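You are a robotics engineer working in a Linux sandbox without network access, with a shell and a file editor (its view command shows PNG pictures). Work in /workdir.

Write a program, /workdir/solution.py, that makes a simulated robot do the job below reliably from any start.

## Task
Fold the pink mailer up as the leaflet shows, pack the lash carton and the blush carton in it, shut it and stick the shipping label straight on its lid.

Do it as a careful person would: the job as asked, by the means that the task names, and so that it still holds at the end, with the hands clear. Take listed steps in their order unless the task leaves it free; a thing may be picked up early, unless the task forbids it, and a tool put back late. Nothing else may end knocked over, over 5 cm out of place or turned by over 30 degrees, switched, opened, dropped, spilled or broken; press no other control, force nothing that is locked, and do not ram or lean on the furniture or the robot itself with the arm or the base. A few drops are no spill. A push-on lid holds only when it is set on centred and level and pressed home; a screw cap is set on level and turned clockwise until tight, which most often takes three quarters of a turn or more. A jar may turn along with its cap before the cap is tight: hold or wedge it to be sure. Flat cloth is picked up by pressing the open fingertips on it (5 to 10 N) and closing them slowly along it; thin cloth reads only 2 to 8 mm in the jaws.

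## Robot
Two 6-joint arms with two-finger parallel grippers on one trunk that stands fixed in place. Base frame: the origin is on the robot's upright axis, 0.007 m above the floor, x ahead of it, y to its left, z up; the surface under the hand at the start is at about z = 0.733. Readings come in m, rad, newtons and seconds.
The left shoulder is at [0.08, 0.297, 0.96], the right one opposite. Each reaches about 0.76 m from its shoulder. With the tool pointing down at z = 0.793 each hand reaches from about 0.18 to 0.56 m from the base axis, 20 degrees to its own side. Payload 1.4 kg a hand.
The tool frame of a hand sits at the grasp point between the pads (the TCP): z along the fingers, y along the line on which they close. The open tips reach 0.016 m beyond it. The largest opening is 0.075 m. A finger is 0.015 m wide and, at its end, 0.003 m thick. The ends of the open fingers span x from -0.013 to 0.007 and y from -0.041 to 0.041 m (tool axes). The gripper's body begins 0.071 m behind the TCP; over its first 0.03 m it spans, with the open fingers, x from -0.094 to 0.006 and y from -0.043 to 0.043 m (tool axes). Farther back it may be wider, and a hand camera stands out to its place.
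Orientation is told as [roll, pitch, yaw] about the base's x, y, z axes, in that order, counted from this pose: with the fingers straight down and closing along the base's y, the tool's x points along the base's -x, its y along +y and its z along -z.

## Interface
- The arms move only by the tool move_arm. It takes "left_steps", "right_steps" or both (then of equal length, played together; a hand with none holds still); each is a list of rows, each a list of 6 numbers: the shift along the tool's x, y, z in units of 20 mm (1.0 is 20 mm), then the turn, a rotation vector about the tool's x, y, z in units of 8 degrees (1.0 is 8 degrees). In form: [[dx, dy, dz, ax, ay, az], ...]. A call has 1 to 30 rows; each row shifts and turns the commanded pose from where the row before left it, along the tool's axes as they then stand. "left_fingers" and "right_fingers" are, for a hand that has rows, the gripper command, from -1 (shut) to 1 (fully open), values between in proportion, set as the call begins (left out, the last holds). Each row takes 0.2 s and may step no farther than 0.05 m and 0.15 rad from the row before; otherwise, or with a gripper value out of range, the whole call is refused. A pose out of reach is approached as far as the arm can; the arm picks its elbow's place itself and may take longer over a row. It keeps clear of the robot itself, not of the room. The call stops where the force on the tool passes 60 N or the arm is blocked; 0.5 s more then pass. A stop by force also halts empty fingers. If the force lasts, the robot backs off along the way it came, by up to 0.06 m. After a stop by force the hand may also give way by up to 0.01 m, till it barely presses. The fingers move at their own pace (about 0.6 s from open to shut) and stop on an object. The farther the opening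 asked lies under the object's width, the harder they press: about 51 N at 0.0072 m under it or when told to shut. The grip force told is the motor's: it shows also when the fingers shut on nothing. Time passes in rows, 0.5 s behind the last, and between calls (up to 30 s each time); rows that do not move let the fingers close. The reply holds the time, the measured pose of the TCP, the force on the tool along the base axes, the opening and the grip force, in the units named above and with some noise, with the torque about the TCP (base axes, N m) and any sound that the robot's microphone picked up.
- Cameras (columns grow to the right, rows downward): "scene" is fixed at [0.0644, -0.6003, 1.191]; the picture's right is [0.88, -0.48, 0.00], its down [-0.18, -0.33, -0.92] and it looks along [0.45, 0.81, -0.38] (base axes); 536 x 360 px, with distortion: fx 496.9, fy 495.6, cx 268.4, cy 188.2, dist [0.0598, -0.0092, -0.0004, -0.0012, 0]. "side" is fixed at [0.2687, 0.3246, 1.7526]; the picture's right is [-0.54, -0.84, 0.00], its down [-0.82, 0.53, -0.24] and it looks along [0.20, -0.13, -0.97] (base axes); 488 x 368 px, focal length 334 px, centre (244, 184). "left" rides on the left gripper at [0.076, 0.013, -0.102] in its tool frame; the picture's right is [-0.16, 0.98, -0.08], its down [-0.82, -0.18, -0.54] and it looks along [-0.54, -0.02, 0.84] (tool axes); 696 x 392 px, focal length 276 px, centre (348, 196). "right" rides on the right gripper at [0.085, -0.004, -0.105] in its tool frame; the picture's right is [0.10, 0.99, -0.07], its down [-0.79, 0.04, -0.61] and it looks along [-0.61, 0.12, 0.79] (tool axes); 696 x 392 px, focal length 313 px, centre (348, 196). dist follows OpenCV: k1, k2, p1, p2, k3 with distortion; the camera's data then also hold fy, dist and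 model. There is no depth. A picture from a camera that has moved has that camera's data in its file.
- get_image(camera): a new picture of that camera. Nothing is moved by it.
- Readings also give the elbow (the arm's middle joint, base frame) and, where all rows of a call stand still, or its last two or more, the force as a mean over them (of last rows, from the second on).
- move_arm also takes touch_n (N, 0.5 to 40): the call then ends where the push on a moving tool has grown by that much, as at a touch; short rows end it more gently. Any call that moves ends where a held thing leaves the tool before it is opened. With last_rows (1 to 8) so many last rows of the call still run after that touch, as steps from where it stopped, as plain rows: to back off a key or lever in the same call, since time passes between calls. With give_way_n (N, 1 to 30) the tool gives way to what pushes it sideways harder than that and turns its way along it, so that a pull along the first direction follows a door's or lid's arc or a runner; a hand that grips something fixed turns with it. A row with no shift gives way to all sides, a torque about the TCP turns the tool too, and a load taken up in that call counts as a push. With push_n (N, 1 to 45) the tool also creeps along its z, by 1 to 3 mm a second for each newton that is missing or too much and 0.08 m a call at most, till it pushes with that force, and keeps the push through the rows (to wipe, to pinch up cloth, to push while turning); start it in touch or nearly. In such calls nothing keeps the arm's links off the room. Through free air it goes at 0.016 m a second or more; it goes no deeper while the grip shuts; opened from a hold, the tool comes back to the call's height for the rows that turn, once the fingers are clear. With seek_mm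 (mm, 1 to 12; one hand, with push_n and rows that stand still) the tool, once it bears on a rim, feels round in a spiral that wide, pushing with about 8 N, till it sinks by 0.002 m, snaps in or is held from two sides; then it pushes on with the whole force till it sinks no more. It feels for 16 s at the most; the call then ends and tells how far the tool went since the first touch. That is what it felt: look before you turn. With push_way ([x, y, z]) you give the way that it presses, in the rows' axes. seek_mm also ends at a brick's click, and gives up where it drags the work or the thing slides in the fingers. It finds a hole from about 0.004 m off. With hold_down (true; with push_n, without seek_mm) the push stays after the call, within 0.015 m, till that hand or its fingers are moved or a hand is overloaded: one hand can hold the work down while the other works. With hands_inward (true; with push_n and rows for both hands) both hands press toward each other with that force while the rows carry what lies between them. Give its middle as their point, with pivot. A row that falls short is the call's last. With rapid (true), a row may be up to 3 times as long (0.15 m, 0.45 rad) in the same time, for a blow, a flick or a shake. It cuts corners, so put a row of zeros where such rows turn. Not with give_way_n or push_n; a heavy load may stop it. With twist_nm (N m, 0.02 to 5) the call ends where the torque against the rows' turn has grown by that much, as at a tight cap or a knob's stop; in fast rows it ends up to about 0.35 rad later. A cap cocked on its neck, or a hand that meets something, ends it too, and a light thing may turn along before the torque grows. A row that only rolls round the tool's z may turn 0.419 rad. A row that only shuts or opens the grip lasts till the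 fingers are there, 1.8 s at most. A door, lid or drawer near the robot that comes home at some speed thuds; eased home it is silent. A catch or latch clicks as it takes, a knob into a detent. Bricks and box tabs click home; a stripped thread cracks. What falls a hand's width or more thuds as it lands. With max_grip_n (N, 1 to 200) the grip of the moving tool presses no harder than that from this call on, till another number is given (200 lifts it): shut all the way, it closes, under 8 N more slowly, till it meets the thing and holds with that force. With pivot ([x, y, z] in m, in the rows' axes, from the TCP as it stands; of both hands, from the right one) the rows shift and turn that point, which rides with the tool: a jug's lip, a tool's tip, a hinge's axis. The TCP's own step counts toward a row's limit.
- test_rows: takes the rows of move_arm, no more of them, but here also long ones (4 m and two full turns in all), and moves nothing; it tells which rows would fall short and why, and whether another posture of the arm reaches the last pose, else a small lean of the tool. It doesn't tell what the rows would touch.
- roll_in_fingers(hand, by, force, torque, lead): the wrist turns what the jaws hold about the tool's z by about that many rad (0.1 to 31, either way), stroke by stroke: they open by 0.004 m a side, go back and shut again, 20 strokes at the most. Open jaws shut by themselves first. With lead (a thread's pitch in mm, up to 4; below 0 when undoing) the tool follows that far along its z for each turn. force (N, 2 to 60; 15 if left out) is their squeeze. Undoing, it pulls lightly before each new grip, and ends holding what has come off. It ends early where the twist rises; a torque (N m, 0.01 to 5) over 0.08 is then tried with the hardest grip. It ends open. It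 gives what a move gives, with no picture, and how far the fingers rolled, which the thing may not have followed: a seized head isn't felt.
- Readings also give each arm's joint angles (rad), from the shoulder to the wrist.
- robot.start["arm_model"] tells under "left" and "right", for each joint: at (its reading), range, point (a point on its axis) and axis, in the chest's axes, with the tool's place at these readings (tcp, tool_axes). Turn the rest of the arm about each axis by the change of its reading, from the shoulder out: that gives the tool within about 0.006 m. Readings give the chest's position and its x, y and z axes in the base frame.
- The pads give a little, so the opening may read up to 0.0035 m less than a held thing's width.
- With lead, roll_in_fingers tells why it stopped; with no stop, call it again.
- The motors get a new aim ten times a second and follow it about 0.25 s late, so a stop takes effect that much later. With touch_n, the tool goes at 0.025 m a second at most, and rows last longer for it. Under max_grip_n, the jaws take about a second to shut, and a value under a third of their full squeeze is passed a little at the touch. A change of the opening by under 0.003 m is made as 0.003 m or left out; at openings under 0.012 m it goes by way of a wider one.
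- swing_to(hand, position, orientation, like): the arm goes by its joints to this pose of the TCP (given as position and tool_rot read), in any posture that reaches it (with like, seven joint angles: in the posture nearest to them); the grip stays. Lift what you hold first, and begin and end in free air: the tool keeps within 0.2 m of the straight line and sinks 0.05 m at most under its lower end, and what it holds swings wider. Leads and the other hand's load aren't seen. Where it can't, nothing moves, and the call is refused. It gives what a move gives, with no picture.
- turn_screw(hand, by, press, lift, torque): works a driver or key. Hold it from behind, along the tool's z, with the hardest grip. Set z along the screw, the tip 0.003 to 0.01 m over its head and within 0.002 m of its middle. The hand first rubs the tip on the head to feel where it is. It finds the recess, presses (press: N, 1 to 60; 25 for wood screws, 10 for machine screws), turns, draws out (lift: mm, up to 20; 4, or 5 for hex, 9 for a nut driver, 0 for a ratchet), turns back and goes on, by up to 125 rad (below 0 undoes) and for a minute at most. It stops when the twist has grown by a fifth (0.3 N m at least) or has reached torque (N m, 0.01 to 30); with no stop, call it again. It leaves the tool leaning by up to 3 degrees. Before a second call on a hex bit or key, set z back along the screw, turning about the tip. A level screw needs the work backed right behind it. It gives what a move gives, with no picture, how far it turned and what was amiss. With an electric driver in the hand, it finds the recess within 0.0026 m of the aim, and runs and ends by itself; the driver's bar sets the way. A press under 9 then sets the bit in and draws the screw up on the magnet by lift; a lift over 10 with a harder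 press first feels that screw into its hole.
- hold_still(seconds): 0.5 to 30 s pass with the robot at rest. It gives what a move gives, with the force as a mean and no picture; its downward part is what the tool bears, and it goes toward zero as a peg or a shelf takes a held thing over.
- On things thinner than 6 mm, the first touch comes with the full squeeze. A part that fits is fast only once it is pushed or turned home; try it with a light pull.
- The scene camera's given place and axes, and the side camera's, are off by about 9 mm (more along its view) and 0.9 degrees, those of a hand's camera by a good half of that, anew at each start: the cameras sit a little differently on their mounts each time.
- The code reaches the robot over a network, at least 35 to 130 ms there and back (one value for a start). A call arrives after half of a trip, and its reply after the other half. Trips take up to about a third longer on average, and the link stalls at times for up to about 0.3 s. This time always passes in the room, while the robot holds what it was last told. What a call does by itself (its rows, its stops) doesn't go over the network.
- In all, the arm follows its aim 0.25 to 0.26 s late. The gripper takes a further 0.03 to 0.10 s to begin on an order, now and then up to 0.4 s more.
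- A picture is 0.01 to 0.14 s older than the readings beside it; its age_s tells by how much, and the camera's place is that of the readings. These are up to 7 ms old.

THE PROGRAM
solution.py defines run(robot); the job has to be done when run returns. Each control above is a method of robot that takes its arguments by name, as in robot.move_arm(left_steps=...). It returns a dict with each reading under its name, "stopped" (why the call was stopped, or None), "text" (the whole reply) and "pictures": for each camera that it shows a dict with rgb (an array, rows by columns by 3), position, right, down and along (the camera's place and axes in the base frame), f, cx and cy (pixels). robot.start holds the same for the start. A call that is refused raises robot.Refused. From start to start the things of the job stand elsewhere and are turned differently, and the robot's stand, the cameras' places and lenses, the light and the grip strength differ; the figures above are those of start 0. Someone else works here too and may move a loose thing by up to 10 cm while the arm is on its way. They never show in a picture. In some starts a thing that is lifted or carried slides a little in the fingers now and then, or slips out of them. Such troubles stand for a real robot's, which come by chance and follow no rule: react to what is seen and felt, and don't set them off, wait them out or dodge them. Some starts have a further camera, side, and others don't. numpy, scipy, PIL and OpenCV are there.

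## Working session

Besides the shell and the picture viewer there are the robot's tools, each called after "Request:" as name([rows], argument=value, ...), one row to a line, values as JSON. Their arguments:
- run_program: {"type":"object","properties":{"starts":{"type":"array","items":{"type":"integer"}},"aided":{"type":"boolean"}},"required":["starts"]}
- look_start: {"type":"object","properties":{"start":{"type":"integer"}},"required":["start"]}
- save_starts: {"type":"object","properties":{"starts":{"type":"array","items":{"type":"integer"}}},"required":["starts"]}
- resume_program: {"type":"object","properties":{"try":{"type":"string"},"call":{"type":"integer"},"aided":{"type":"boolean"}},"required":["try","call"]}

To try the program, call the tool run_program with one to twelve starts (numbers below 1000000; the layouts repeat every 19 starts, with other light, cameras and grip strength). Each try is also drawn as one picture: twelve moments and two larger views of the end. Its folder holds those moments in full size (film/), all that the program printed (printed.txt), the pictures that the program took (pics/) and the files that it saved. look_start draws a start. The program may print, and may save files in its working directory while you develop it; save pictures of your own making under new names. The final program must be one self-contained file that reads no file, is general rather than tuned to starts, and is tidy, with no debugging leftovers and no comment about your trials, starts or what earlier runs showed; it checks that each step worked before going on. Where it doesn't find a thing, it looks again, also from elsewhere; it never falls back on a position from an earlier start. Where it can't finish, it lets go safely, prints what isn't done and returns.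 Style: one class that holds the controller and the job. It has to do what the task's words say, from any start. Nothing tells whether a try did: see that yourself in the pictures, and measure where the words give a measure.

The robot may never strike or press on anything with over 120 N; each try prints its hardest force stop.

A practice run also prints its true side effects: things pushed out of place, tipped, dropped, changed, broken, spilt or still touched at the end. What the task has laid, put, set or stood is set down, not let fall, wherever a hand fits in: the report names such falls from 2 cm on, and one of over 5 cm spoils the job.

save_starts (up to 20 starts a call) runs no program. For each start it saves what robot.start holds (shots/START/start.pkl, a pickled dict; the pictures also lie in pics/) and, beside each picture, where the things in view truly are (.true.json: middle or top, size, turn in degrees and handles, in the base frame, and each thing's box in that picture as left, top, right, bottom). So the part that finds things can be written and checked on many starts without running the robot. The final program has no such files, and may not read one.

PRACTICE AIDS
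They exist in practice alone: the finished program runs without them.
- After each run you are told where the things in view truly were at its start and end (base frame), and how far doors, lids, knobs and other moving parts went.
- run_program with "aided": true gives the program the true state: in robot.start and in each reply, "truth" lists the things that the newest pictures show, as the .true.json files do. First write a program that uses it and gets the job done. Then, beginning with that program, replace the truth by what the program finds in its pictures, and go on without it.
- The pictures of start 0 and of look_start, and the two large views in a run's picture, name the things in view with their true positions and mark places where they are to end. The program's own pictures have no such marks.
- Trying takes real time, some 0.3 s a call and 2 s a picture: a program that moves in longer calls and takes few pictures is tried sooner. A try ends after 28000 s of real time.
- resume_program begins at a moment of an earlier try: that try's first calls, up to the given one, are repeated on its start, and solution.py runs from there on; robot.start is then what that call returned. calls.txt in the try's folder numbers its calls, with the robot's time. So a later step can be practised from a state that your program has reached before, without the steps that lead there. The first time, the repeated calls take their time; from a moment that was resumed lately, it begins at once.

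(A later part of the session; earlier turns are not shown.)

```bash
cd /workdir; ls -R runs/002_start0 | head -70; cat runs/002_start0/calls.txt | cut -c1-200; cut -c1-250 runs/002_start0/printed.txt | head -50; python3 -c "
import pickle
L=pickle.load(open('runs/002_start0/log.pkl','rb'))
for n,k,r,c in L[1:]:
    print(n, [l for l in r['text'].split('\n') if not l.startswith(('left_','right_','chest','time'))], [k for k in r if not k.startswith(('left_','right_','chest','time'))], len(r.get('truth') or []))
"
```

```text
runs/002_start0:
calls.txt
film
film.png
log.pkl
pics
printed.txt
solution.py

runs/002_start0/film:
00_0s.png
01_0s.png
02_7s.png
03_7s.png
04_7s.png
05_7s.png
06_10s.png
07_10s.png
08_10s.png
09_10s.png
10_14s.png
11_14s.png

runs/002_start0/pics:
000_left.json
000_left.png
000_right.json
000_right.png
000_scene.json
000_scene.png
000_side.json
000_side.png
007_left.json
007_left.png
009_left.json
009_left.png
011_left.json
011_left.png
013_left.json
013_left.png
014_scene.json
014_scene.png
015_side.json
015_side.png
017_left.json
017_left.png
019_left.json
019_left.png
1 2.4 s move_arm
2 3.1 s move_arm
3 3.9 s move_arm
4 4.7 s move_arm
5 6.6 s move_arm
6 6.7 s get_image
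7 8.2 s move_arm
8 8.3 s get_image
9 9.1 s move_arm
10 9.1 s get_image
11 9.9 s move_arm
12 9.9 s get_image
13 10.1 s get_image
14 10.1 s get_image
15 12.9 s move_arm
16 12.9 s get_image
17 14.1 s move_arm
18 14.2 s get_image
/workdir/runs/002_start0 2
right t 2.4 real 1.9 cmd [ 0.3  -0.25  0.95] err mm [-0.6  0.6  1.6] deg [-0.3  0.1  0. ] F [-0.1, 0.7, -2.0] None []
time: 2.4
left_position: [0.3022, 0.2562, 0.9474]
left_tool_rot: [0.005, -0.002, 0.002]
left_wrist_force: [0.1, 0.4, -0.7]
left_torque: [-0.03, -0.01, -0.01]
left_gripper_width: 0.0749
left_finger_force: 0.0
left_joint angles: [0.155, 0.075, 0.0, 1.878, 1.189, 1.576, 0.157]
left_elbow: [0.0987, 0.294, 1.223]
right_position: [0.2994, -0.2494, 0.9516]
right_tool_rot: [-0.005, 0.002, 0.0]
right_wrist_force: [-0.1, 0.7, -2.0]
right_torque: [-0.05, -0.05, -0.08]
right_gripper_width: 0.0749
right_finger_force: 0.0
right_joint angles: [0.18, 0.07, 0.0, 1.866, 1.21, 1.576, 0.182]
right_elbow: [0.0979, -0.2931, 1.223]
right joints allow a turn about the tool's z of: [1.92, -2.269]
chest position: [-0.0, -0.0, 0.9601]
chest axes: [[1.0, 0.0, 0.0], [0.0, 1.0, 0.0], [0.0, 0.0, 1.0]]
dict_keys(['stopped', 'text', 'time', 'left_position', 'left_tool_rot', 'left_wrist_force', 'left_torque', 'left_gripper_width', 'left_finger_force', 'left_joint angles', 'left_elbow', 'right_position', 'right_tool_rot', 'right_wrist_force', 'right_t
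left t 3.1 real 0.6 cmd [0.3   0.256 0.95 ] err mm [ 0.6 -0.2 -0.9] deg [ 0.2 -0.1  0. ] F [2.6, 0.3, -0.2] None []
left t 3.9 real 0.6 cmd [0.3   0.256 0.95 ] err mm [ 0.9  0.  -1. ] deg [ 0.2 -0.1  0.1] F [1.6, -0.4, -0.3] None []
left t 4.7 real 0.6 cmd [0.3   0.256 0.95 ] err mm [ 0.9  0.  -1. ] deg [ 0.2 -0.1  0.1] F [1.5, 0.1, 0.5] None []
left t 6.6 real 1.6 cmd [0.45 0.15 1.  ] err mm [-0.7 -1.2  2. ] deg [-0.2  0.1  0.2] F [-5.7, 1.7, -3.3] None []
pic left real 0.8 None
taken
dict_keys(['stopped', 'text', 'taken', 'truth', 'pictures', 'real'])
[{'name': 'pink mailer', 'centre': [0.448, 0.125, 0.734], 'size': [0.196, 0.113, 0.003], 'yaw': -116.0, 'tilt': 0, 'foot_top_z': [0.733, 0.736]}, {'name': 'lash carton', 'centre': [0.499, 0.513, 0.742], 'size': [0.092, 0.044, 0.018], 'yaw': -24.0, 't
left t 8.2 real 1.4 cmd [0.62 0.08 0.95] err mm [-70.9  31.3  19.9] deg [ 0.4  2.  -6.6] F [-2.0, 1.1, -1.6] None []
pic left real 0.5 None
left t 9.1 real 0.5 cmd [0.68 0.16 0.86] err mm [-128.7  -45.3  102.4] deg [ -0.6  -7.3 -11.3] F [5.2, -1.9, 0.4] None []
pic left real 0.4 None
left t 9.9 real 0.6 cmd [0.68 0.03 0.86] err mm [-133.6   70.6  102.5] deg [ -0.6  -7.5 -11.1] F [0.1, 0.3, 0.1] None []
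pic left real 0.5 None
pic scene real 0.5 None
pic side real 0.3 None
left t 12.9 real 2.3 cmd [0.4  0.15 0.9 ] err mm [-109.7  117.2   63.4] deg [ -0.4  -7.7 -10.9] F [2.7, -0.3, 1.6] None []
pic left real 0.6 None
left t 14.1 real 0.9 cmd [0.4  0.15 0.9 ] err mm [-109.9  117.5   63.3] deg [ -0.6  -7.7 -11.2] F [0.1, -0.1, 0.6] None []
pic left real 0.5 None
time: 14.1
left_position: [0.2901, 0.2675, 0.9633]
left_tool_rot: [0.002, -0.135, -0.196]
left_wrist_force: [0.1, -0.1, 0.6]
left_mean force: [0.42, -0.32, 0.08]
left_torque: [0.04, -0.04, 0.02]
left_gripper_width: 0.0
move_arm ["right joints allow a turn about the tool's z of: [1.92, -2.269]"] ['stopped', 'text', "right joints allow a turn about the tool's z of", 'truth', 'pictures', 'real'] 16
move_arm ["left joints allow a turn about the tool's z of: [2.269, -1.92]"] ['stopped', 'text', "left joints allow a turn about the tool's z of", 'truth', 'pictures', 'real'] 16
move_arm ["left joints allow a turn about the tool's z of: [2.269, -1.92]"] ['stopped', 'text', "left joints allow a turn about the tool's z of", 'truth', 'pictures', 'real'] 16
move_arm ["left joints allow a turn about the tool's z of: [2.269, -1.92]"] ['stopped', 'text', "left joints allow a turn about the tool's z of", 'truth', 'pictures', 'real'] 16
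move_arm ["left joints allow a turn about the tool's z of: [2.094, -2.094]"] ['stopped', 'text', "left joints allow a turn about the tool's z of", 'truth', 'pictures', 'real'] 16
get_image ['taken'] ['stopped', 'text', 'taken', 'truth', 'pictures', 'real'] 16
move_arm ["left hand out of reach, approached as far as the arm can: row 5 (row 5: the arm can't take that pose from this posture; short by 0.025 m and 0.035 rad)", "left joints allow a turn about the tool's z of: [2.269, -0.175]"] ['stopped', 'text', 'left hand out of reach, approached as far as the arm can', "left joints allow a turn about the tool's z of", 'truth', 'pictures', 'real'] 16
get_image ['taken'] ['stopped', 'text', 'taken', 'truth', 'pictures', 'real'] 16
move_arm ["left hand out of reach, approached as far as the arm can: row 1 (row 1: the arm can't take that pose from this posture; short by 0.018 m and 0.035 rad)", "left joints allow a turn about the tool's z of: [2.269, -1.92]"] ['stopped', 'text', 'left hand out of reach, approached as far as the arm can', "left joints allow a turn about the tool's z of", 'truth', 'pictures', 'real'] 16
get_image ['taken'] ['stopped', 'text', 'taken', 'truth', 'pictures', 'real'] 16
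move_arm ["left hand out of reach, approached as far as the arm can: row 1 (row 1: the arm can't take that pose from this posture; short by 0.009 m and 0.0 rad)", "left joints allow a turn about the tool's z of: [2.269, -1.92]"] ['stopped', 'text', 'left hand out of reach, approached as far as the arm can', "left joints allow a turn about the tool's z of", 'truth', 'pictures', 'real'] 16
get_image ['taken'] ['stopped', 'text', 'taken', 'truth', 'pictures', 'real'] 16
get_image ['taken'] ['stopped', 'text', 'taken', 'truth', 'pictures', 'real'] 16
get_image ['taken'] ['stopped', 'text', 'taken', 'truth', 'pictures', 'real'] 16
move_arm ["left joints allow a turn about the tool's z of: [2.094, -2.269]"] ['stopped', 'text', "left joints allow a turn about the tool's z of", 'truth', 'pictures', 'real'] 16
get_image ['taken'] ['stopped', 'text', 'taken', 'truth', 'pictures', 'real'] 16
move_arm ["left joints allow a turn about the tool's z of: [2.094, -2.269]"] ['stopped', 'text', "left joints allow a turn about the tool's z of", 'truth', 'pictures', 'real'] 16
get_image ['taken'] ['stopped', 'text', 'taken', 'truth', 'pictures', 'real'] 16
```

```bash
cd /workdir; cat > mont.py <<'E'
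import sys,cv2,numpy as np,glob
# usage: mont.py out cols width files...
def mont(out,cols,w,files,labels=None):
    ims=[]
    for i,f in enumerate(files):
        im=cv2.imread(f) if isinstance(f,str) else f
        s=w/im.shape[1]; im=cv2.resize(im,None,fx=s,fy=s,interpolation=cv2.INTER_AREA if s<1 else cv2.INTER_CUBIC)
        im=im[:,:w].copy()
        t=labels[i] if labels else (f.split('/')[-1] if isinstance(f,str) else str(i))
        cv2.putText(im,t,(3,14),0,0.45,(0,0,0),3); cv2.putText(im,t,(3,14),0,0.45,(0,255,255),1); ims.append(im)
    rows=[]
    for i in range(0,len(ims),cols):
        r=ims[i:i+cols]; h=max(x.shape[0] for x in r); R=np.zeros((h,w*cols,3),np.uint8)
        for j,x in enumerate(r): R[:x.shape[0],j*w:j*w+x.shape[1]]=x
        rows.append(R)
    cv2.imwrite(out,np.vstack(rows))
if __name__=='__main__': mont(sys.argv[1],int(sys.argv[2]),int(sys.argv[3]),sys.argv[4:])
E
python3 mont.py v/a.png 2 700 runs/002_start0/pics/0{07_left,13_left,14_scene,19_left}.png
```

```text
(no output)
```

View /workdir/v/a.png

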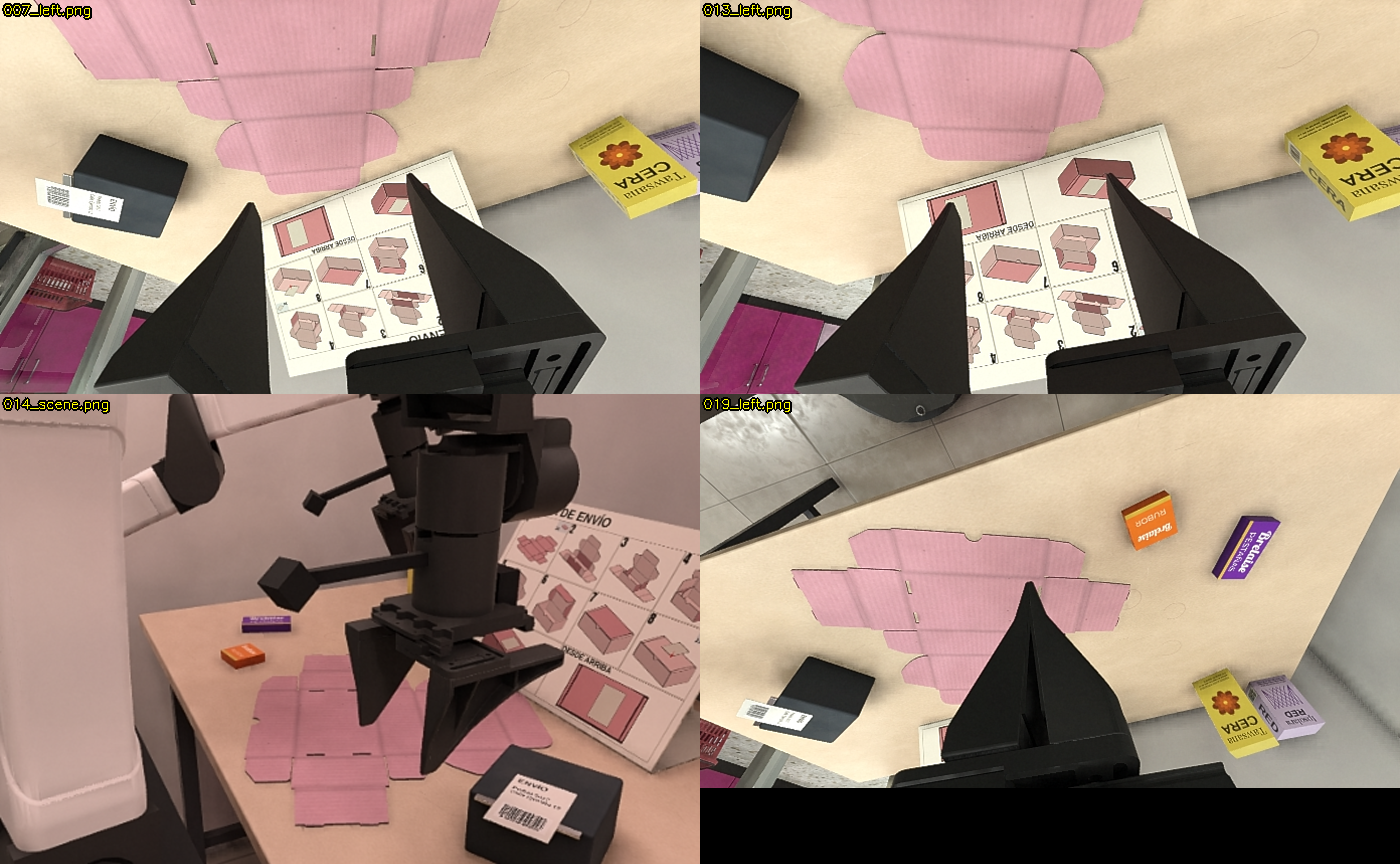

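```bash
cd /workdir; cat > kin_t.py <<'E'
import pickle,numpy as np
from scipy.spatial.transform import Rotation as Rot
np.set_printoptions(precision=4,suppress=True,linewidth=200)
def fk(m,q):
    R=np.eye(3);t=np.zeros(3); P=[];A=[]
    for i in range(7):
        if i==2: continue
        a=np.array(m['axis'][i]);a/=np.linalg.norm(a);p=np.array(m['point'][i]); P.append(R@p+t);A.append(R@a)
        Q=Rot.from_rotvec(a*(q[i]-m['at'][i])).as_matrix()
        t=R@(p-Q@p)+t;R=R@Q
    return R@m['tcp']+t,R@np.array(m['tool_axes']).T,np.array(P),np.array(A)
for i in [0,5]:
  d=pickle.load(open(f'shots/{i}/start.pkl','rb')); print(d['chest position'])
  for h in ['left','right']:
    for x in fk(d['arm_model'][h],[0,0,0,np.pi/2,np.pi/2,np.pi/2,0]): print(x)
for i in range(19):
  d=pickle.load(open(f'shots/{i}/start.pkl','rb'))
  o=[]
  for h in ['left','right']:
    p=d['pictures'][h]; R=Rot.from_euler('xyz',d[h+'_tool_rot']).as_matrix()@np.diag([-1,1,-1])
    o+=[R.T@(p['position']-d[h+'_position']),R.T@p['along'],p['f'],p.get('dist')]
  print(i,d['chest position'][2],*o)
E
python3 kin_t.py
```

```text
[-0.0, -0.0, 0.9601]
[0.2811 0.3    0.0837]
[[-1.      0.0001  0.0001]
 [ 0.0001  1.      0.0001]
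 [-0.0001  0.0001 -1.    ]]
[[ 0.06    0.3    -0.0409]
 [ 0.08    0.3     0.    ]
 [ 0.08    0.2999  0.264 ]
 [ 0.325   0.3     0.324 ]
 [ 0.3645  0.3     0.25  ]
 [ 0.325   0.3     0.2147]]
[[ 0.      0.     -1.    ]
 [ 0.      1.      0.    ]
 [ 0.      1.      0.    ]
 [ 0.      1.      0.    ]
 [ 1.     -0.      0.    ]
 [-0.0001 -0.0001  1.    ]]
[ 0.281  -0.3001  0.0838]
[[-1.      0.      0.    ]
 [ 0.      1.     -0.0001]
 [-0.     -0.     -1.    ]]
[[ 0.06   -0.3    -0.0409]
 [ 0.08   -0.3     0.    ]
 [ 0.08   -0.2999  0.264 ]
 [ 0.325  -0.3     0.324 ]
 [ 0.3645 -0.3     0.25  ]
 [ 0.325  -0.3     0.2147]]
[[ 0.      0.      1.    ]
 [ 0.0001  1.      0.    ]
 [ 0.0001  1.     -0.    ]
 [ 0.0001  1.     -0.    ]
 [-1.      0.0001 -0.0001]
 [ 0.     -0.0001 -1.    ]]
[-0.0, -0.0001, 0.9599]
[0.281  0.3    0.0837]
[[-1.     -0.0001  0.    ]
 [-0.0001  1.     -0.    ]
 [-0.     -0.     -1.    ]]
[[ 0.06    0.3    -0.0409]
 [ 0.08    0.2999 -0.    ]
 [ 0.08    0.3     0.264 ]
 [ 0.325   0.3     0.324 ]
 [ 0.3645  0.3     0.2501]
 [ 0.325   0.3     0.2147]]
[[ 0.  0. -1.]
 [-0.  1.  0.]
 [-0.  1.  0.]
 [-0.  1.  0.]
 [ 1.  0.  0.]
 [-0.  0.  1.]]
[ 0.281  -0.3     0.0837]
[[-1.     -0.0001  0.0001]
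 [-0.0001  1.      0.    ]
 [-0.0001 -0.     -1.    ]]
[[ 0.06   -0.3    -0.0409]
 [ 0.08   -0.3     0.    ]
 [ 0.08   -0.3     0.264 ]
 [ 0.325  -0.3     0.324 ]
 [ 0.3645 -0.3     0.25  ]
 [ 0.325  -0.3     0.2147]]
[[ 0.      0.      1.    ]
 [-0.0001  1.      0.    ]
 [-0.0001  1.      0.    ]
 [-0.0001  1.      0.    ]
 [-1.     -0.0001 -0.0001]
 [ 0.0001  0.     -1.    ]]
0 0.9601 [ 0.076   0.0121 -0.1018] [-0.5427 -0.0277  0.8394] 275.5 None [ 0.0851 -0.0024 -0.1048] [-0.6076  0.1144  0.7861] 313.3 None
1 0.9601 [ 0.0817  0.0113 -0.1029] [-0.5855 -0.0469  0.8093] 266.9 None [ 0.0815 -0.0046 -0.1041] [-0.5803  0.0455  0.8131] 277.6 None
2 0.96 [ 0.0808  0.0074 -0.106 ] [-0.5618 -0.1214  0.8183] 265.2 None [ 0.0827 -0.0129 -0.1019] [-0.6231  0.024   0.7817] 308.3 None
3 0.96 [ 0.0809 -0.0001 -0.1039] [-0.6267 -0.0708  0.7759] 278.5 None [ 0.0781 -0.0074 -0.1005] [-0.6602  0.0544  0.7491] 300.2 None
4 0.9601 [ 0.085   0.0031 -0.1056] [-0.5452 -0.0356  0.8376] 279.8 None [ 0.0837 -0.0071 -0.1034] [-0.6171  0.0075  0.7869] 326.8 None
5 0.9599 [ 0.0814  0.0061 -0.1007] [-0.595  -0.0625  0.8014] 311.7 None [ 0.0833 -0.002  -0.101 ] [-0.6487  0.1185  0.7517] 292.1 None
6 0.96 [ 0.0852  0.0049 -0.1031] [-0.5446 -0.1008  0.8326] 313.4 None [ 0.0814 -0.0076 -0.1005] [-0.6495  0.0242  0.76  ] 265.1 None
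7 0.9599 [ 0.0818  0.0041 -0.1036] [-0.5814  0.0057  0.8137] 284.9 None [ 0.0775 -0.0081 -0.1029] [-0.6238  0.0744  0.7781] 264.1 None
8 0.9599 [ 0.0798  0.002  -0.1052] [-0.5849 -0.0802  0.8071] 312.6 None [ 0.077  -0.0097 -0.1035] [-0.5804  0.0881  0.8095] 297.1 None
9 0.9601 [ 0.0843  0.0116 -0.1052] [-0.5479 -0.0162  0.8365] 321.6 None [ 0.0806 -0.0062 -0.1007] [-0.5417  0.0211  0.8403] 262.6 None
10 0.96 [ 0.0758  0.0117 -0.1003] [-0.6521 -0.0843  0.7533] 288.0 None [ 0.0861 -0.0034 -0.1022] [-0.6145  0.0774  0.785 ] 265.7 None
11 0.96 [ 0.0804  0.0064 -0.1019] [-0.6692 -0.0765  0.7391] 265.8 None [ 0.0777 -0.0097 -0.1033] [-0.5804  0.0539  0.8125] 276.2 None
12 0.96 [ 0.0822  0.0122 -0.1058] [-0.6235 -0.1198  0.7726] 266.7 None [ 0.0741 -0.0068 -0.0985] [-0.587   0.0346  0.8088] 292.8 None
13 0.9598 [ 0.0783  0.0102 -0.1043] [-0.6325 -0.0774  0.7707] 277.7 None [ 0.0871 -0.0129 -0.1053] [-0.6614  0.0543  0.748 ] 289.1 None
14 0.9601 [ 0.0809  0.0016 -0.1044] [-0.556  -0.0797  0.8274] 304.5 None [ 0.0805 -0.0061 -0.102 ] [-0.6471  0.1044  0.7553] 264.8 None
15 0.96 [ 0.0852  0.0021 -0.1028] [-0.6599 -0.13    0.74  ] 318.0 None [ 0.0839 -0.0069 -0.1013] [-0.6637  0.0664  0.745 ] 291.5 None
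16 0.96 [ 0.0807  0.0124 -0.1005] [-0.6043 -0.1283  0.7865] 285.3 None [ 0.0787 -0.0069 -0.1009] [-0.5388  0.1156  0.8345] 282.3 None
17 0.9602 [ 0.087   0.0134 -0.1061] [-0.5686 -0.0078  0.8226] 273.0 None [ 0.0854 -0.0081 -0.1035] [-0.6004  0.0251  0.7994] 275.8 None
18 0.9601 [ 0.0757  0.0092 -0.1019] [-0.6668 -0.0459  0.7437] 316.2 None [ 0.0823 -0.0066 -0.104 ] [-0.6187  0.0746  0.782 ] 306.5 None
```

```bash
cd /workdir; cat > dev/kin.py <<'E'
import numpy as np, pickle, time, os, sys, cv2
from scipy.spatial.transform import Rotation as Rot
np.set_printoptions(precision=4,suppress=True,linewidth=200)
DOWN=np.diag([-1.,1,-1])
SIDE={'left':1,'right':-1}
def rx(a): c,s=np.cos(a),np.sin(a); return np.array([[1,0,0],[0,c,-s],[0,s,c]])
def ry(a): c,s=np.cos(a),np.sin(a); return np.array([[c,0,s],[0,1,0],[-s,0,c]])
def rz(a): c,s=np.cos(a),np.sin(a); return np.array([[c,-s,0],[s,c,0],[0,0,1]])
def rpy(r,p,y,deg=True): return Rot.from_euler('xyz',[r,p,y],degrees=deg).as_matrix()@DOWN
def rv(R): return Rot.from_matrix(R).as_rotvec()
def ex(v): return cv2.Rodrigues(np.array(v,float))[0]
def joints(h,q):
    s=SIDE[h]; return np.array([-s*q[0],q[1],q[3]-np.pi/2,q[4]-np.pi/2,s*(q[5]-np.pi/2),s*q[6]])
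LO=np.array([-2.58,-1.536,-1.536,-3.107,-1.536,-2.059]); HI=np.array([2.58,2.059,1.483,-0.035,1.536,2.059])
def chain(h,q):
    p=np.array([.06,.3*SIDE[h],.96]); R=np.eye(3); P=[];A=[]
    for a,f,ax,l in zip(q,(rz,ry,ry,ry,rx,rz),(2,1,1,1,0,2),([.02,0,0],[0,0,.264],[.245,0,.06],[0,0,-.074],[0,0,0],[-.044,0,-.1663])):
        P.append(p);A.append(R[:,ax]); R=R@f(a); p=p+R@l
    return p,R@DOWN,np.array(P),np.array(A)
def ik(h,p,R):
    M=R@DOWN; w=p+M@[.044,0,.1663]-[.06,.3*SIDE[h],.96]
    yaw=np.arctan2(w[1],w[0]); N=rz(-yaw)@M
    roll=-np.arcsin(np.clip(N[1,2],-1,1)); pitch=np.arctan2(N[0,2],N[2,2]); spin=np.arctan2(N[1,0],N[1,1])
    x=np.hypot(w[0],w[1])-.02+.074*np.sin(pitch); z=w[2]+.074*np.cos(pitch)
    d=np.hypot(x,z); l1,l2=.264,np.hypot(.245,.06)
    a=np.arctan2(x,z)-np.arccos(np.clip((l1*l1+d*d-l2*l2)/(2*l1*d),-1,1))
    e=np.arccos(np.clip((d*d-l1*l1-l2*l2)/(2*l1*l2),-1,1))-np.arctan2(.245,.06)
    q=np.array([yaw,a,e,pitch-a-e,roll,spin])
    return q,min((q-LO).min(),(HI-q).min(),(l1+l2-d)*10)
E
cat > dev/base0.py <<'E'
class B:
    def __init__(s,robot):
        s.r=robot; s.last=robot.start; s.log=[('start',{},robot.start,None,robot.start)]
        if 'left_position' not in s.last: s.last=robot.hold_still(seconds=0.5)
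        s.cmd={h:s.meas(h) for h in('left','right')}; s.quiet=False
    def meas(s,h): return np.array(s.last[h+'_position']),rpy(*s.last[h+'_tool_rot'],deg=False)
    def call(s,name,**k):
        t=time.time(); r=getattr(s.r,name)(**k)
        if 'left_position' in r: s.last=r
        r=dict(r); r['real']=time.time()-t
        s.log.append((name,k,r,{h:(a.copy(),b.copy()) for h,(a,b) in s.cmd.items()},s.last)); return r
    def go(s,h,p,R,step=0.035,ang=0.14,**k):
        p=np.array(p,float); p0,Ra=s.cmd[h]; w=rv(Ra.T@R)
        n=int(max(1,np.ceil(np.linalg.norm(p-p0)/step),np.ceil(np.linalg.norm(w)/ang)))
        rows=[]
        if min(ik(h,p0+(p-p0)*i/n,Ra@ex(w*i/n))[1] for i in range(1,n+1))<0.04: print('SKIP',h,p,ik(h,p,R)); return None
        for i in range(n):
            Ri=Ra@ex(w*i/n); rows.append(list(Ri.T@(p-p0)/n/0.02)+list(w/n/np.radians(8)))
        s.cmd[h]=(p,R)
        for i in range(0,n,30):
            r=s.call('move_arm',**{h+'_steps':rows[i:i+30]},**k)
            if r['stopped']: break
        m=s.meas(h)
        ex_=[l for l in r['text'].split('\n') if not l.startswith(('left_','right_','chest','time')) and 'joints allow' not in l]
        if not s.quiet or ex_: print(h,r['time'],p.round(3),'err',((m[0]-p)*1000).round(1),np.degrees(rv(m[1]@R.T)).round(1),'F',r[h+'_wrist_force'],r['stopped'],ex_)
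        if r['stopped'] or 'out of reach' in r['text']: s.cmd[h]=m
        return r
    def pic(s,*cs):
        for c in cs: r=s.call('get_image',camera=c)
        return r
    def save(s): pickle.dump(s.log,open('log.pkl','wb'))
E
cat > dev/e2.py <<'E'
def run(robot):
    b=B(robot); b.quiet=True
    rng=np.random.default_rng(1)
    c=np.array([t for t in robot.start['truth'] if t['name']=='pink mailer'][0]['centre'])
    try:
        b.go('right',[0.2,-0.4,0.97],rpy(0,0,0))
        for h in ['left','right']:
            n=0; s=SIDE[h]
            while n<16:
                p=c+[rng.uniform(-.12,.08),rng.uniform(-.1,.2)*s,rng.uniform(.06,.22)]
                R=rz(np.radians(rng.uniform(-130,50))*s)@rpy(rng.uniform(-30,30),rng.uniform(-30,35),0)
                if ik(h,p,R)[1]<0.1: continue
                if b.go(h,p,R,**{h+'_fingers':[-1,1][n%2]}) is None: continue
                b.pic(h); n+=1
                if h=='left' and n%2: b.pic('scene')
            b.go(h,[0.25,0.35*s,0.97],rpy(0,0,0))
        b.go('left',[0.62,0.12,0.97],rpy(0,-40,-10),left_fingers=1); b.pic('left')
        b.go('left',[0.66,0.12,1.02],rpy(0,-55,-10),left_fingers=1); b.pic('left')
        b.go('left',[0.66,0.04,1.02],rpy(0,-55,-15),left_fingers=1); b.pic('left')
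    finally: b.save()
E
cat dev/kin.py dev/base0.py dev/e2.py > solution.py; python3 -c "
from solution import *
d=pickle.load(open('shots/0/start.pkl','rb'))
for h in SIDE:
    q=joints(h,d[h+'_joint angles']);print(q,chain(h,q)[0],d[h+'_position'])
    q=q+[.1,.2,-.1,-.3,.4,.5]; print(q,ik(h,*chain(h,q)[:2]))
"
```

```text
[-0.155   0.075   0.3072 -0.3818  0.0052  0.157 ] [0.302  0.2561 0.9472] [0.3022, 0.256, 0.9474]
[-0.055   0.275   0.2072 -0.6818  0.4052  0.657 ] (array([-0.055 ,  0.275 ,  0.2072, -0.6818,  0.4052,  0.657 ]), np.float64(0.6467963267948968))
[ 0.869   0.499  -0.2388 -0.2568  0.0048 -0.866 ] [0.2721 0.0041 0.9467] [0.2722, 0.0045, 0.9468]
[ 0.969   0.699  -0.3388 -0.5568  0.4048 -0.366 ] (array([ 0.969 ,  0.699 , -0.3388, -0.5568,  0.4048, -0.366 ]), np.float64(0.5217963267948968))
```

Request:
run_program(starts=[0,15], aided=true)

```text
start 0: the program ran to its end; ended at 96 s after 80 calls; force stops 0; side effects: none; picture: runs/003_start0/film.png
truly, at the start (base frame, m): pink mailer middle [0.448, 0.125, 0.734], turned -116.0 degrees; lash carton middle [0.499, 0.513, 0.742], turned -24.0 degrees; pink mailer inside top [0.452, 0.124, 0.736], turned -116.0 degrees; blush carton middle [0.406, 0.391, 0.741], turned -83.0 degrees; shipping label middle [0.472, -0.224, 0.808], turned -63.0 degrees; pink mailer right front ear middle [0.317, 0.057, 0.734], turned to -0.0 degrees (shut 90.0, open 0.0); pink mailer right inner wall middle [0.36, -0.053, 0.734], turned to 0.0 degrees (shut 90.0, open 0.0); pink mailer right wall top middle [0.375, -0.022, 0.734], turned to 0.0 degrees (shut 90.0, open 0.0); pink mailer right outer wall middle [0.39, 0.009, 0.734], turned to -0.0 degrees (shut 90.0, open 0.0); pink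 mailer front wall middle [0.37, 0.164, 0.734], turned to 0.0 degrees (shut 90.0, open 0.0); pink mailer left front ear middle [0.424, 0.271, 0.734], turned to -0.0 degrees (shut 90.0, open 0.0); pink mailer right back ear middle [0.472, -0.021, 0.734], turned to 0.0 degrees (shut 90.0, open 0.0); pink mailer left outer wall middle [0.506, 0.242, 0.734], turned to -0.0 degrees (shut 90.0, open 0.0); pink mailer left wall top middle [0.521, 0.273, 0.734], turned to 0.0 degrees (shut 90.0, open 0.0); pink mailer left inner wall middle [0.537, 0.304, 0.734], turned to 0.0 degrees (shut 90.0, open 0.0); pink mailer back wall middle [0.527, 0.086, 0.734], turned to -0.0 degrees (shut 90.0, open 0.0)
truly, at the end (base frame, m): pink mailer middle [0.448, 0.125, 0.734], turned -116.0 degrees; lash carton middle [0.499, 0.513, 0.742], turned -24.0 degrees; pink mailer inside top [0.452, 0.124, 0.736], turned -116.0 degrees; blush carton middle [0.406, 0.391, 0.741], turned -83.0 degrees; shipping label middle [0.472, -0.224, 0.808], turned -63.0 degrees; mailer leaflet middle [0.827, 0.034, 0.866], turned -92.0 degrees; pink mailer left lid wing middle [0.654, 0.146, 0.734], turned to 0.0 degrees (shut 90.0, open 0.0); pink mailer lid middle [0.604, 0.048, 0.734], turned to -0.0 degrees (shut 90.0, open 0.0); pink mailer left back ear middle [0.579, 0.194, 0.734], turned to 0.0 degrees (shut 90.0, open 0.0); pink mailer tuck flap middle [0.678, 0.011, 0.734], turned to -0.0 degrees (shut 90.0, open 0.0); pink mailer back wall middle [0.527, 0.086, 0.734], turned to -0.0 degrees (shut 90.0, open 0.0); pink mailer left outer wall middle [0.506, 0.242, 0.734], turned to -0.0 degrees (shut 90.0, open 0.0); pink mailer right lid wing middle [0.556, -0.051, 0.734], turned to 0.0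 degrees (shut 90.0, open 0.0); pink mailer left wall top middle [0.521, 0.273, 0.734], turned to 0.0 degrees (shut 90.0, open 0.0); pink mailer left inner wall middle [0.537, 0.304, 0.734], turned to 0.0 degrees (shut 90.0, open 0.0); pink mailer right back ear middle [0.472, -0.021, 0.734], turned to 0.0 degrees (shut 90.0, open 0.0)
truly, parts that move: pink mailer right front ear turns from 90 (shut) to 0 (open) degrees: -0 at the start, -0 to -0 on the way, -0 at the end; pink mailer right inner wall turns from 90 (shut) to 0 (open) degrees: 0 at the start, 0 to 0 on the way, 0 at the end; pink mailer right wall top turns from 90 (shut) to 0 (open) degrees: 0 at the start, 0 to 0 on the way, 0 at the end; pink mailer right outer wall turns from 90 (shut) to 0 (open) degrees: -0 at the start, -0 to -0 on the way, -0 at the end; pink mailer front wall turns from 90 (shut) to 0 (open) degrees: 0 at the start, 0 to 0 on the way, 0 at the end; pink mailer left front ear turns from 90 (shut) to 0 (open) degrees: -0 at the start, -0 to -0 on the way, -0 at the end; pink mailer right back ear turns from 90 (shut) to 0 (open) degrees: 0 at the start, 0 to 0 on the way, 0 at the end; pink mailer left outer wall turns from 90 (shut) to 0 (open) degrees: -0 at the start, -0 to -0 on the way, -0 at the end
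SKIP left [0.66 0.04 1.02] (array([-0.4388,  1.1032, -1.3306, -0.7251,  0.1447,  0.1022]), np.float64(-0.03628120822379621))

start 15: the program ran to its end; ended at 96 s after 80 calls; force stops 0; side effects: none; picture: runs/003_start15/film.png
truly, at the start (base frame, m): pink mailer middle [0.354, 0.031, 0.743], turned -89.0 degrees; lash carton middle [0.266, 0.363, 0.75], turned 163.0 degrees; pink mailer inside top [0.358, 0.031, 0.745], turned -89.0 degrees; blush carton middle [0.383, 0.398, 0.751], turned -34.0 degrees; shipping label middle [0.498, -0.21, 0.817], turned -74.0 degrees; pink mailer right front ear middle [0.27, -0.091, 0.743], turned to -0.0 degrees (shut 90.0, open 0.0); pink mailer front wall middle [0.267, 0.029, 0.743], turned to 0.0 degrees (shut 90.0, open 0.0); pink mailer right outer wall middle [0.357, -0.099, 0.743], turned to -0.0 degrees (shut 90.0, open 0.0); pink mailer right wall top middle [0.358, -0.134, 0.743], turned to 0.0 degrees (shut 90.0, open 0.0); pink mailer right inner wall middle [0.359, -0.168, 0.743], turned to 0.0 degrees (shut 90.0, open 0.0); pink mailer left inner wall middle [0.35, 0.23, 0.743], turned to 0.0 degrees (shut 90.0, open 0.0); pink mailer left wall top middle [0.35, 0.196, 0.743], turned to 0.0 degrees (shut 90.0, open 0.0); pink mailer right back ear middle [0.444, -0.087, 0.743], turned to 0.0 degrees (shut 90.0, open 0.0); pink mailer left outer wall middle [0.351, 0.161, 0.743], turned to -0.0 degrees (shut 90.0, open 0.0); pink mailer back wall middle [0.442, 0.033, 0.743], turned to -0.0 degrees (shut 90.0, open 0.0); pink mailer left front ear middle [0.265, 0.149, 0.743], turned to -0.0 degrees (shut 90.0, open 0.0)
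truly, at the end (base frame, m): pink mailer middle [0.354, 0.031, 0.743], turned -89.0 degrees; lash carton middle [0.266, 0.363, 0.75], turned 163.0 degrees; pink mailer inside top [0.358, 0.031, 0.745], turned -89.0 degrees; blush carton middle [0.383, 0.398, 0.751], turned -34.0 degrees; shipping label middle [0.498, -0.21, 0.817], turned -74.0 degrees; mailer leaflet middle [0.785, 0.137, 0.874], turned -83.0 degrees; pink mailer tuck flap middle [0.611, 0.037, 0.743], turned to -0.0 degrees (shut 90.0, open 0.0); pink mailer left lid wing middle [0.526, 0.146, 0.743], turned to 0.0 degrees (shut 90.0, open 0.0); pink mailer lid middle [0.529, 0.035, 0.743], turned to -0.0 degrees (shut 90.0, open 0.0); pink mailer right inner wall middle [0.359, -0.168, 0.743], turned to 0.0 degrees (shut 90.0, open 0.0); pink mailer right wall top middle [0.358, -0.134, 0.743], turned to 0.0 degrees (shut 90.0, open 0.0); pink mailer right front ear middle [0.27, -0.091, 0.743], turned to -0.0 degrees (shut 90.0, open 0.0); pink mailer left back ear middle [0.438, 0.153, 0.743], turned to 0.0 degrees (shut 90.0, open 0.0); pink mailer right lid wing middle [0.532, -0.075, 0.743], turned to 0.0 degrees (shut 90.0, open 0.0); pink mailer back wall middle [0.442, 0.033, 0.743], turned to -0.0 degrees (shut 90.0, open 0.0); pink mailer right outer wall middle [0.357, -0.099, 0.743], turned to -0.0 degrees (shut 90.0, open 0.0)
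truly, parts that move: pink mailer right front ear turns from 90 (shut) to 0 (open) degrees: -0 at the start, -0 to -0 on the way, -0 at the end; pink mailer front wall turns from 90 (shut) to 0 (open) degrees: 0 at the start, 0 to 0 on the way, 0 at the end; pink mailer right outer wall turns from 90 (shut) to 0 (open) degrees: -0 at the start, -0 to -0 on the way, -0 at the end; pink mailer right wall top turns from 90 (shut) to 0 (open) degrees: 0 at the start, 0 to 0 on the way, 0 at the end; pink mailer right inner wall turns from 90 (shut) to 0 (open) degrees: 0 at the start, 0 to 0 on the way, 0 at the end; pink mailer left inner wall turns from 90 (shut) to 0 (open) degrees: 0 at the start, 0 to 0 on the way, 0 at the end; pink mailer left wall top turns from 90 (shut) to 0 (open) degrees: 0 at the start, 0 to 0 on the way, 0 at the end; pink mailer right back ear turns from 90 (shut) to 0 (open) degrees: 0 at the start, 0 to 0 on the way, 0 at the end
SKIP left [0.66 0.04 1.02] (array([-0.4388,  1.1032, -1.3306, -0.7251,  0.1447,  0.1022]), np.float64(-0.03628120822379621))
```

```bash
cd /workdir; ls runs
```

```text
002_start0
003_start0
003_start15
```

```bash
cd /workdir; ls runs/003_start15/pics/*.png | tail -3; python3 -c "
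import cv2,glob
from mont import *
f=sorted(glob.glob('runs/003_start15/pics/*left.png'))[-2:]+sorted(glob.glob('runs/003_start0/pics/*left.png'))[-2:]
mont('v/a.png',2,900,[cv2.imread(x)[::-1,::-1].copy() for x in f])
mont('v/b.png',4,420,sorted(glob.glob('runs/003_start15/pics/*left.png'))[:8]+sorted(glob.glob('runs/003_start15/pics/*right.png'))[:8])
"
```

```text
runs/003_start15/pics/088_left.png
runs/003_start15/pics/090_left.png
runs/003_start15/pics/091_left.png
```

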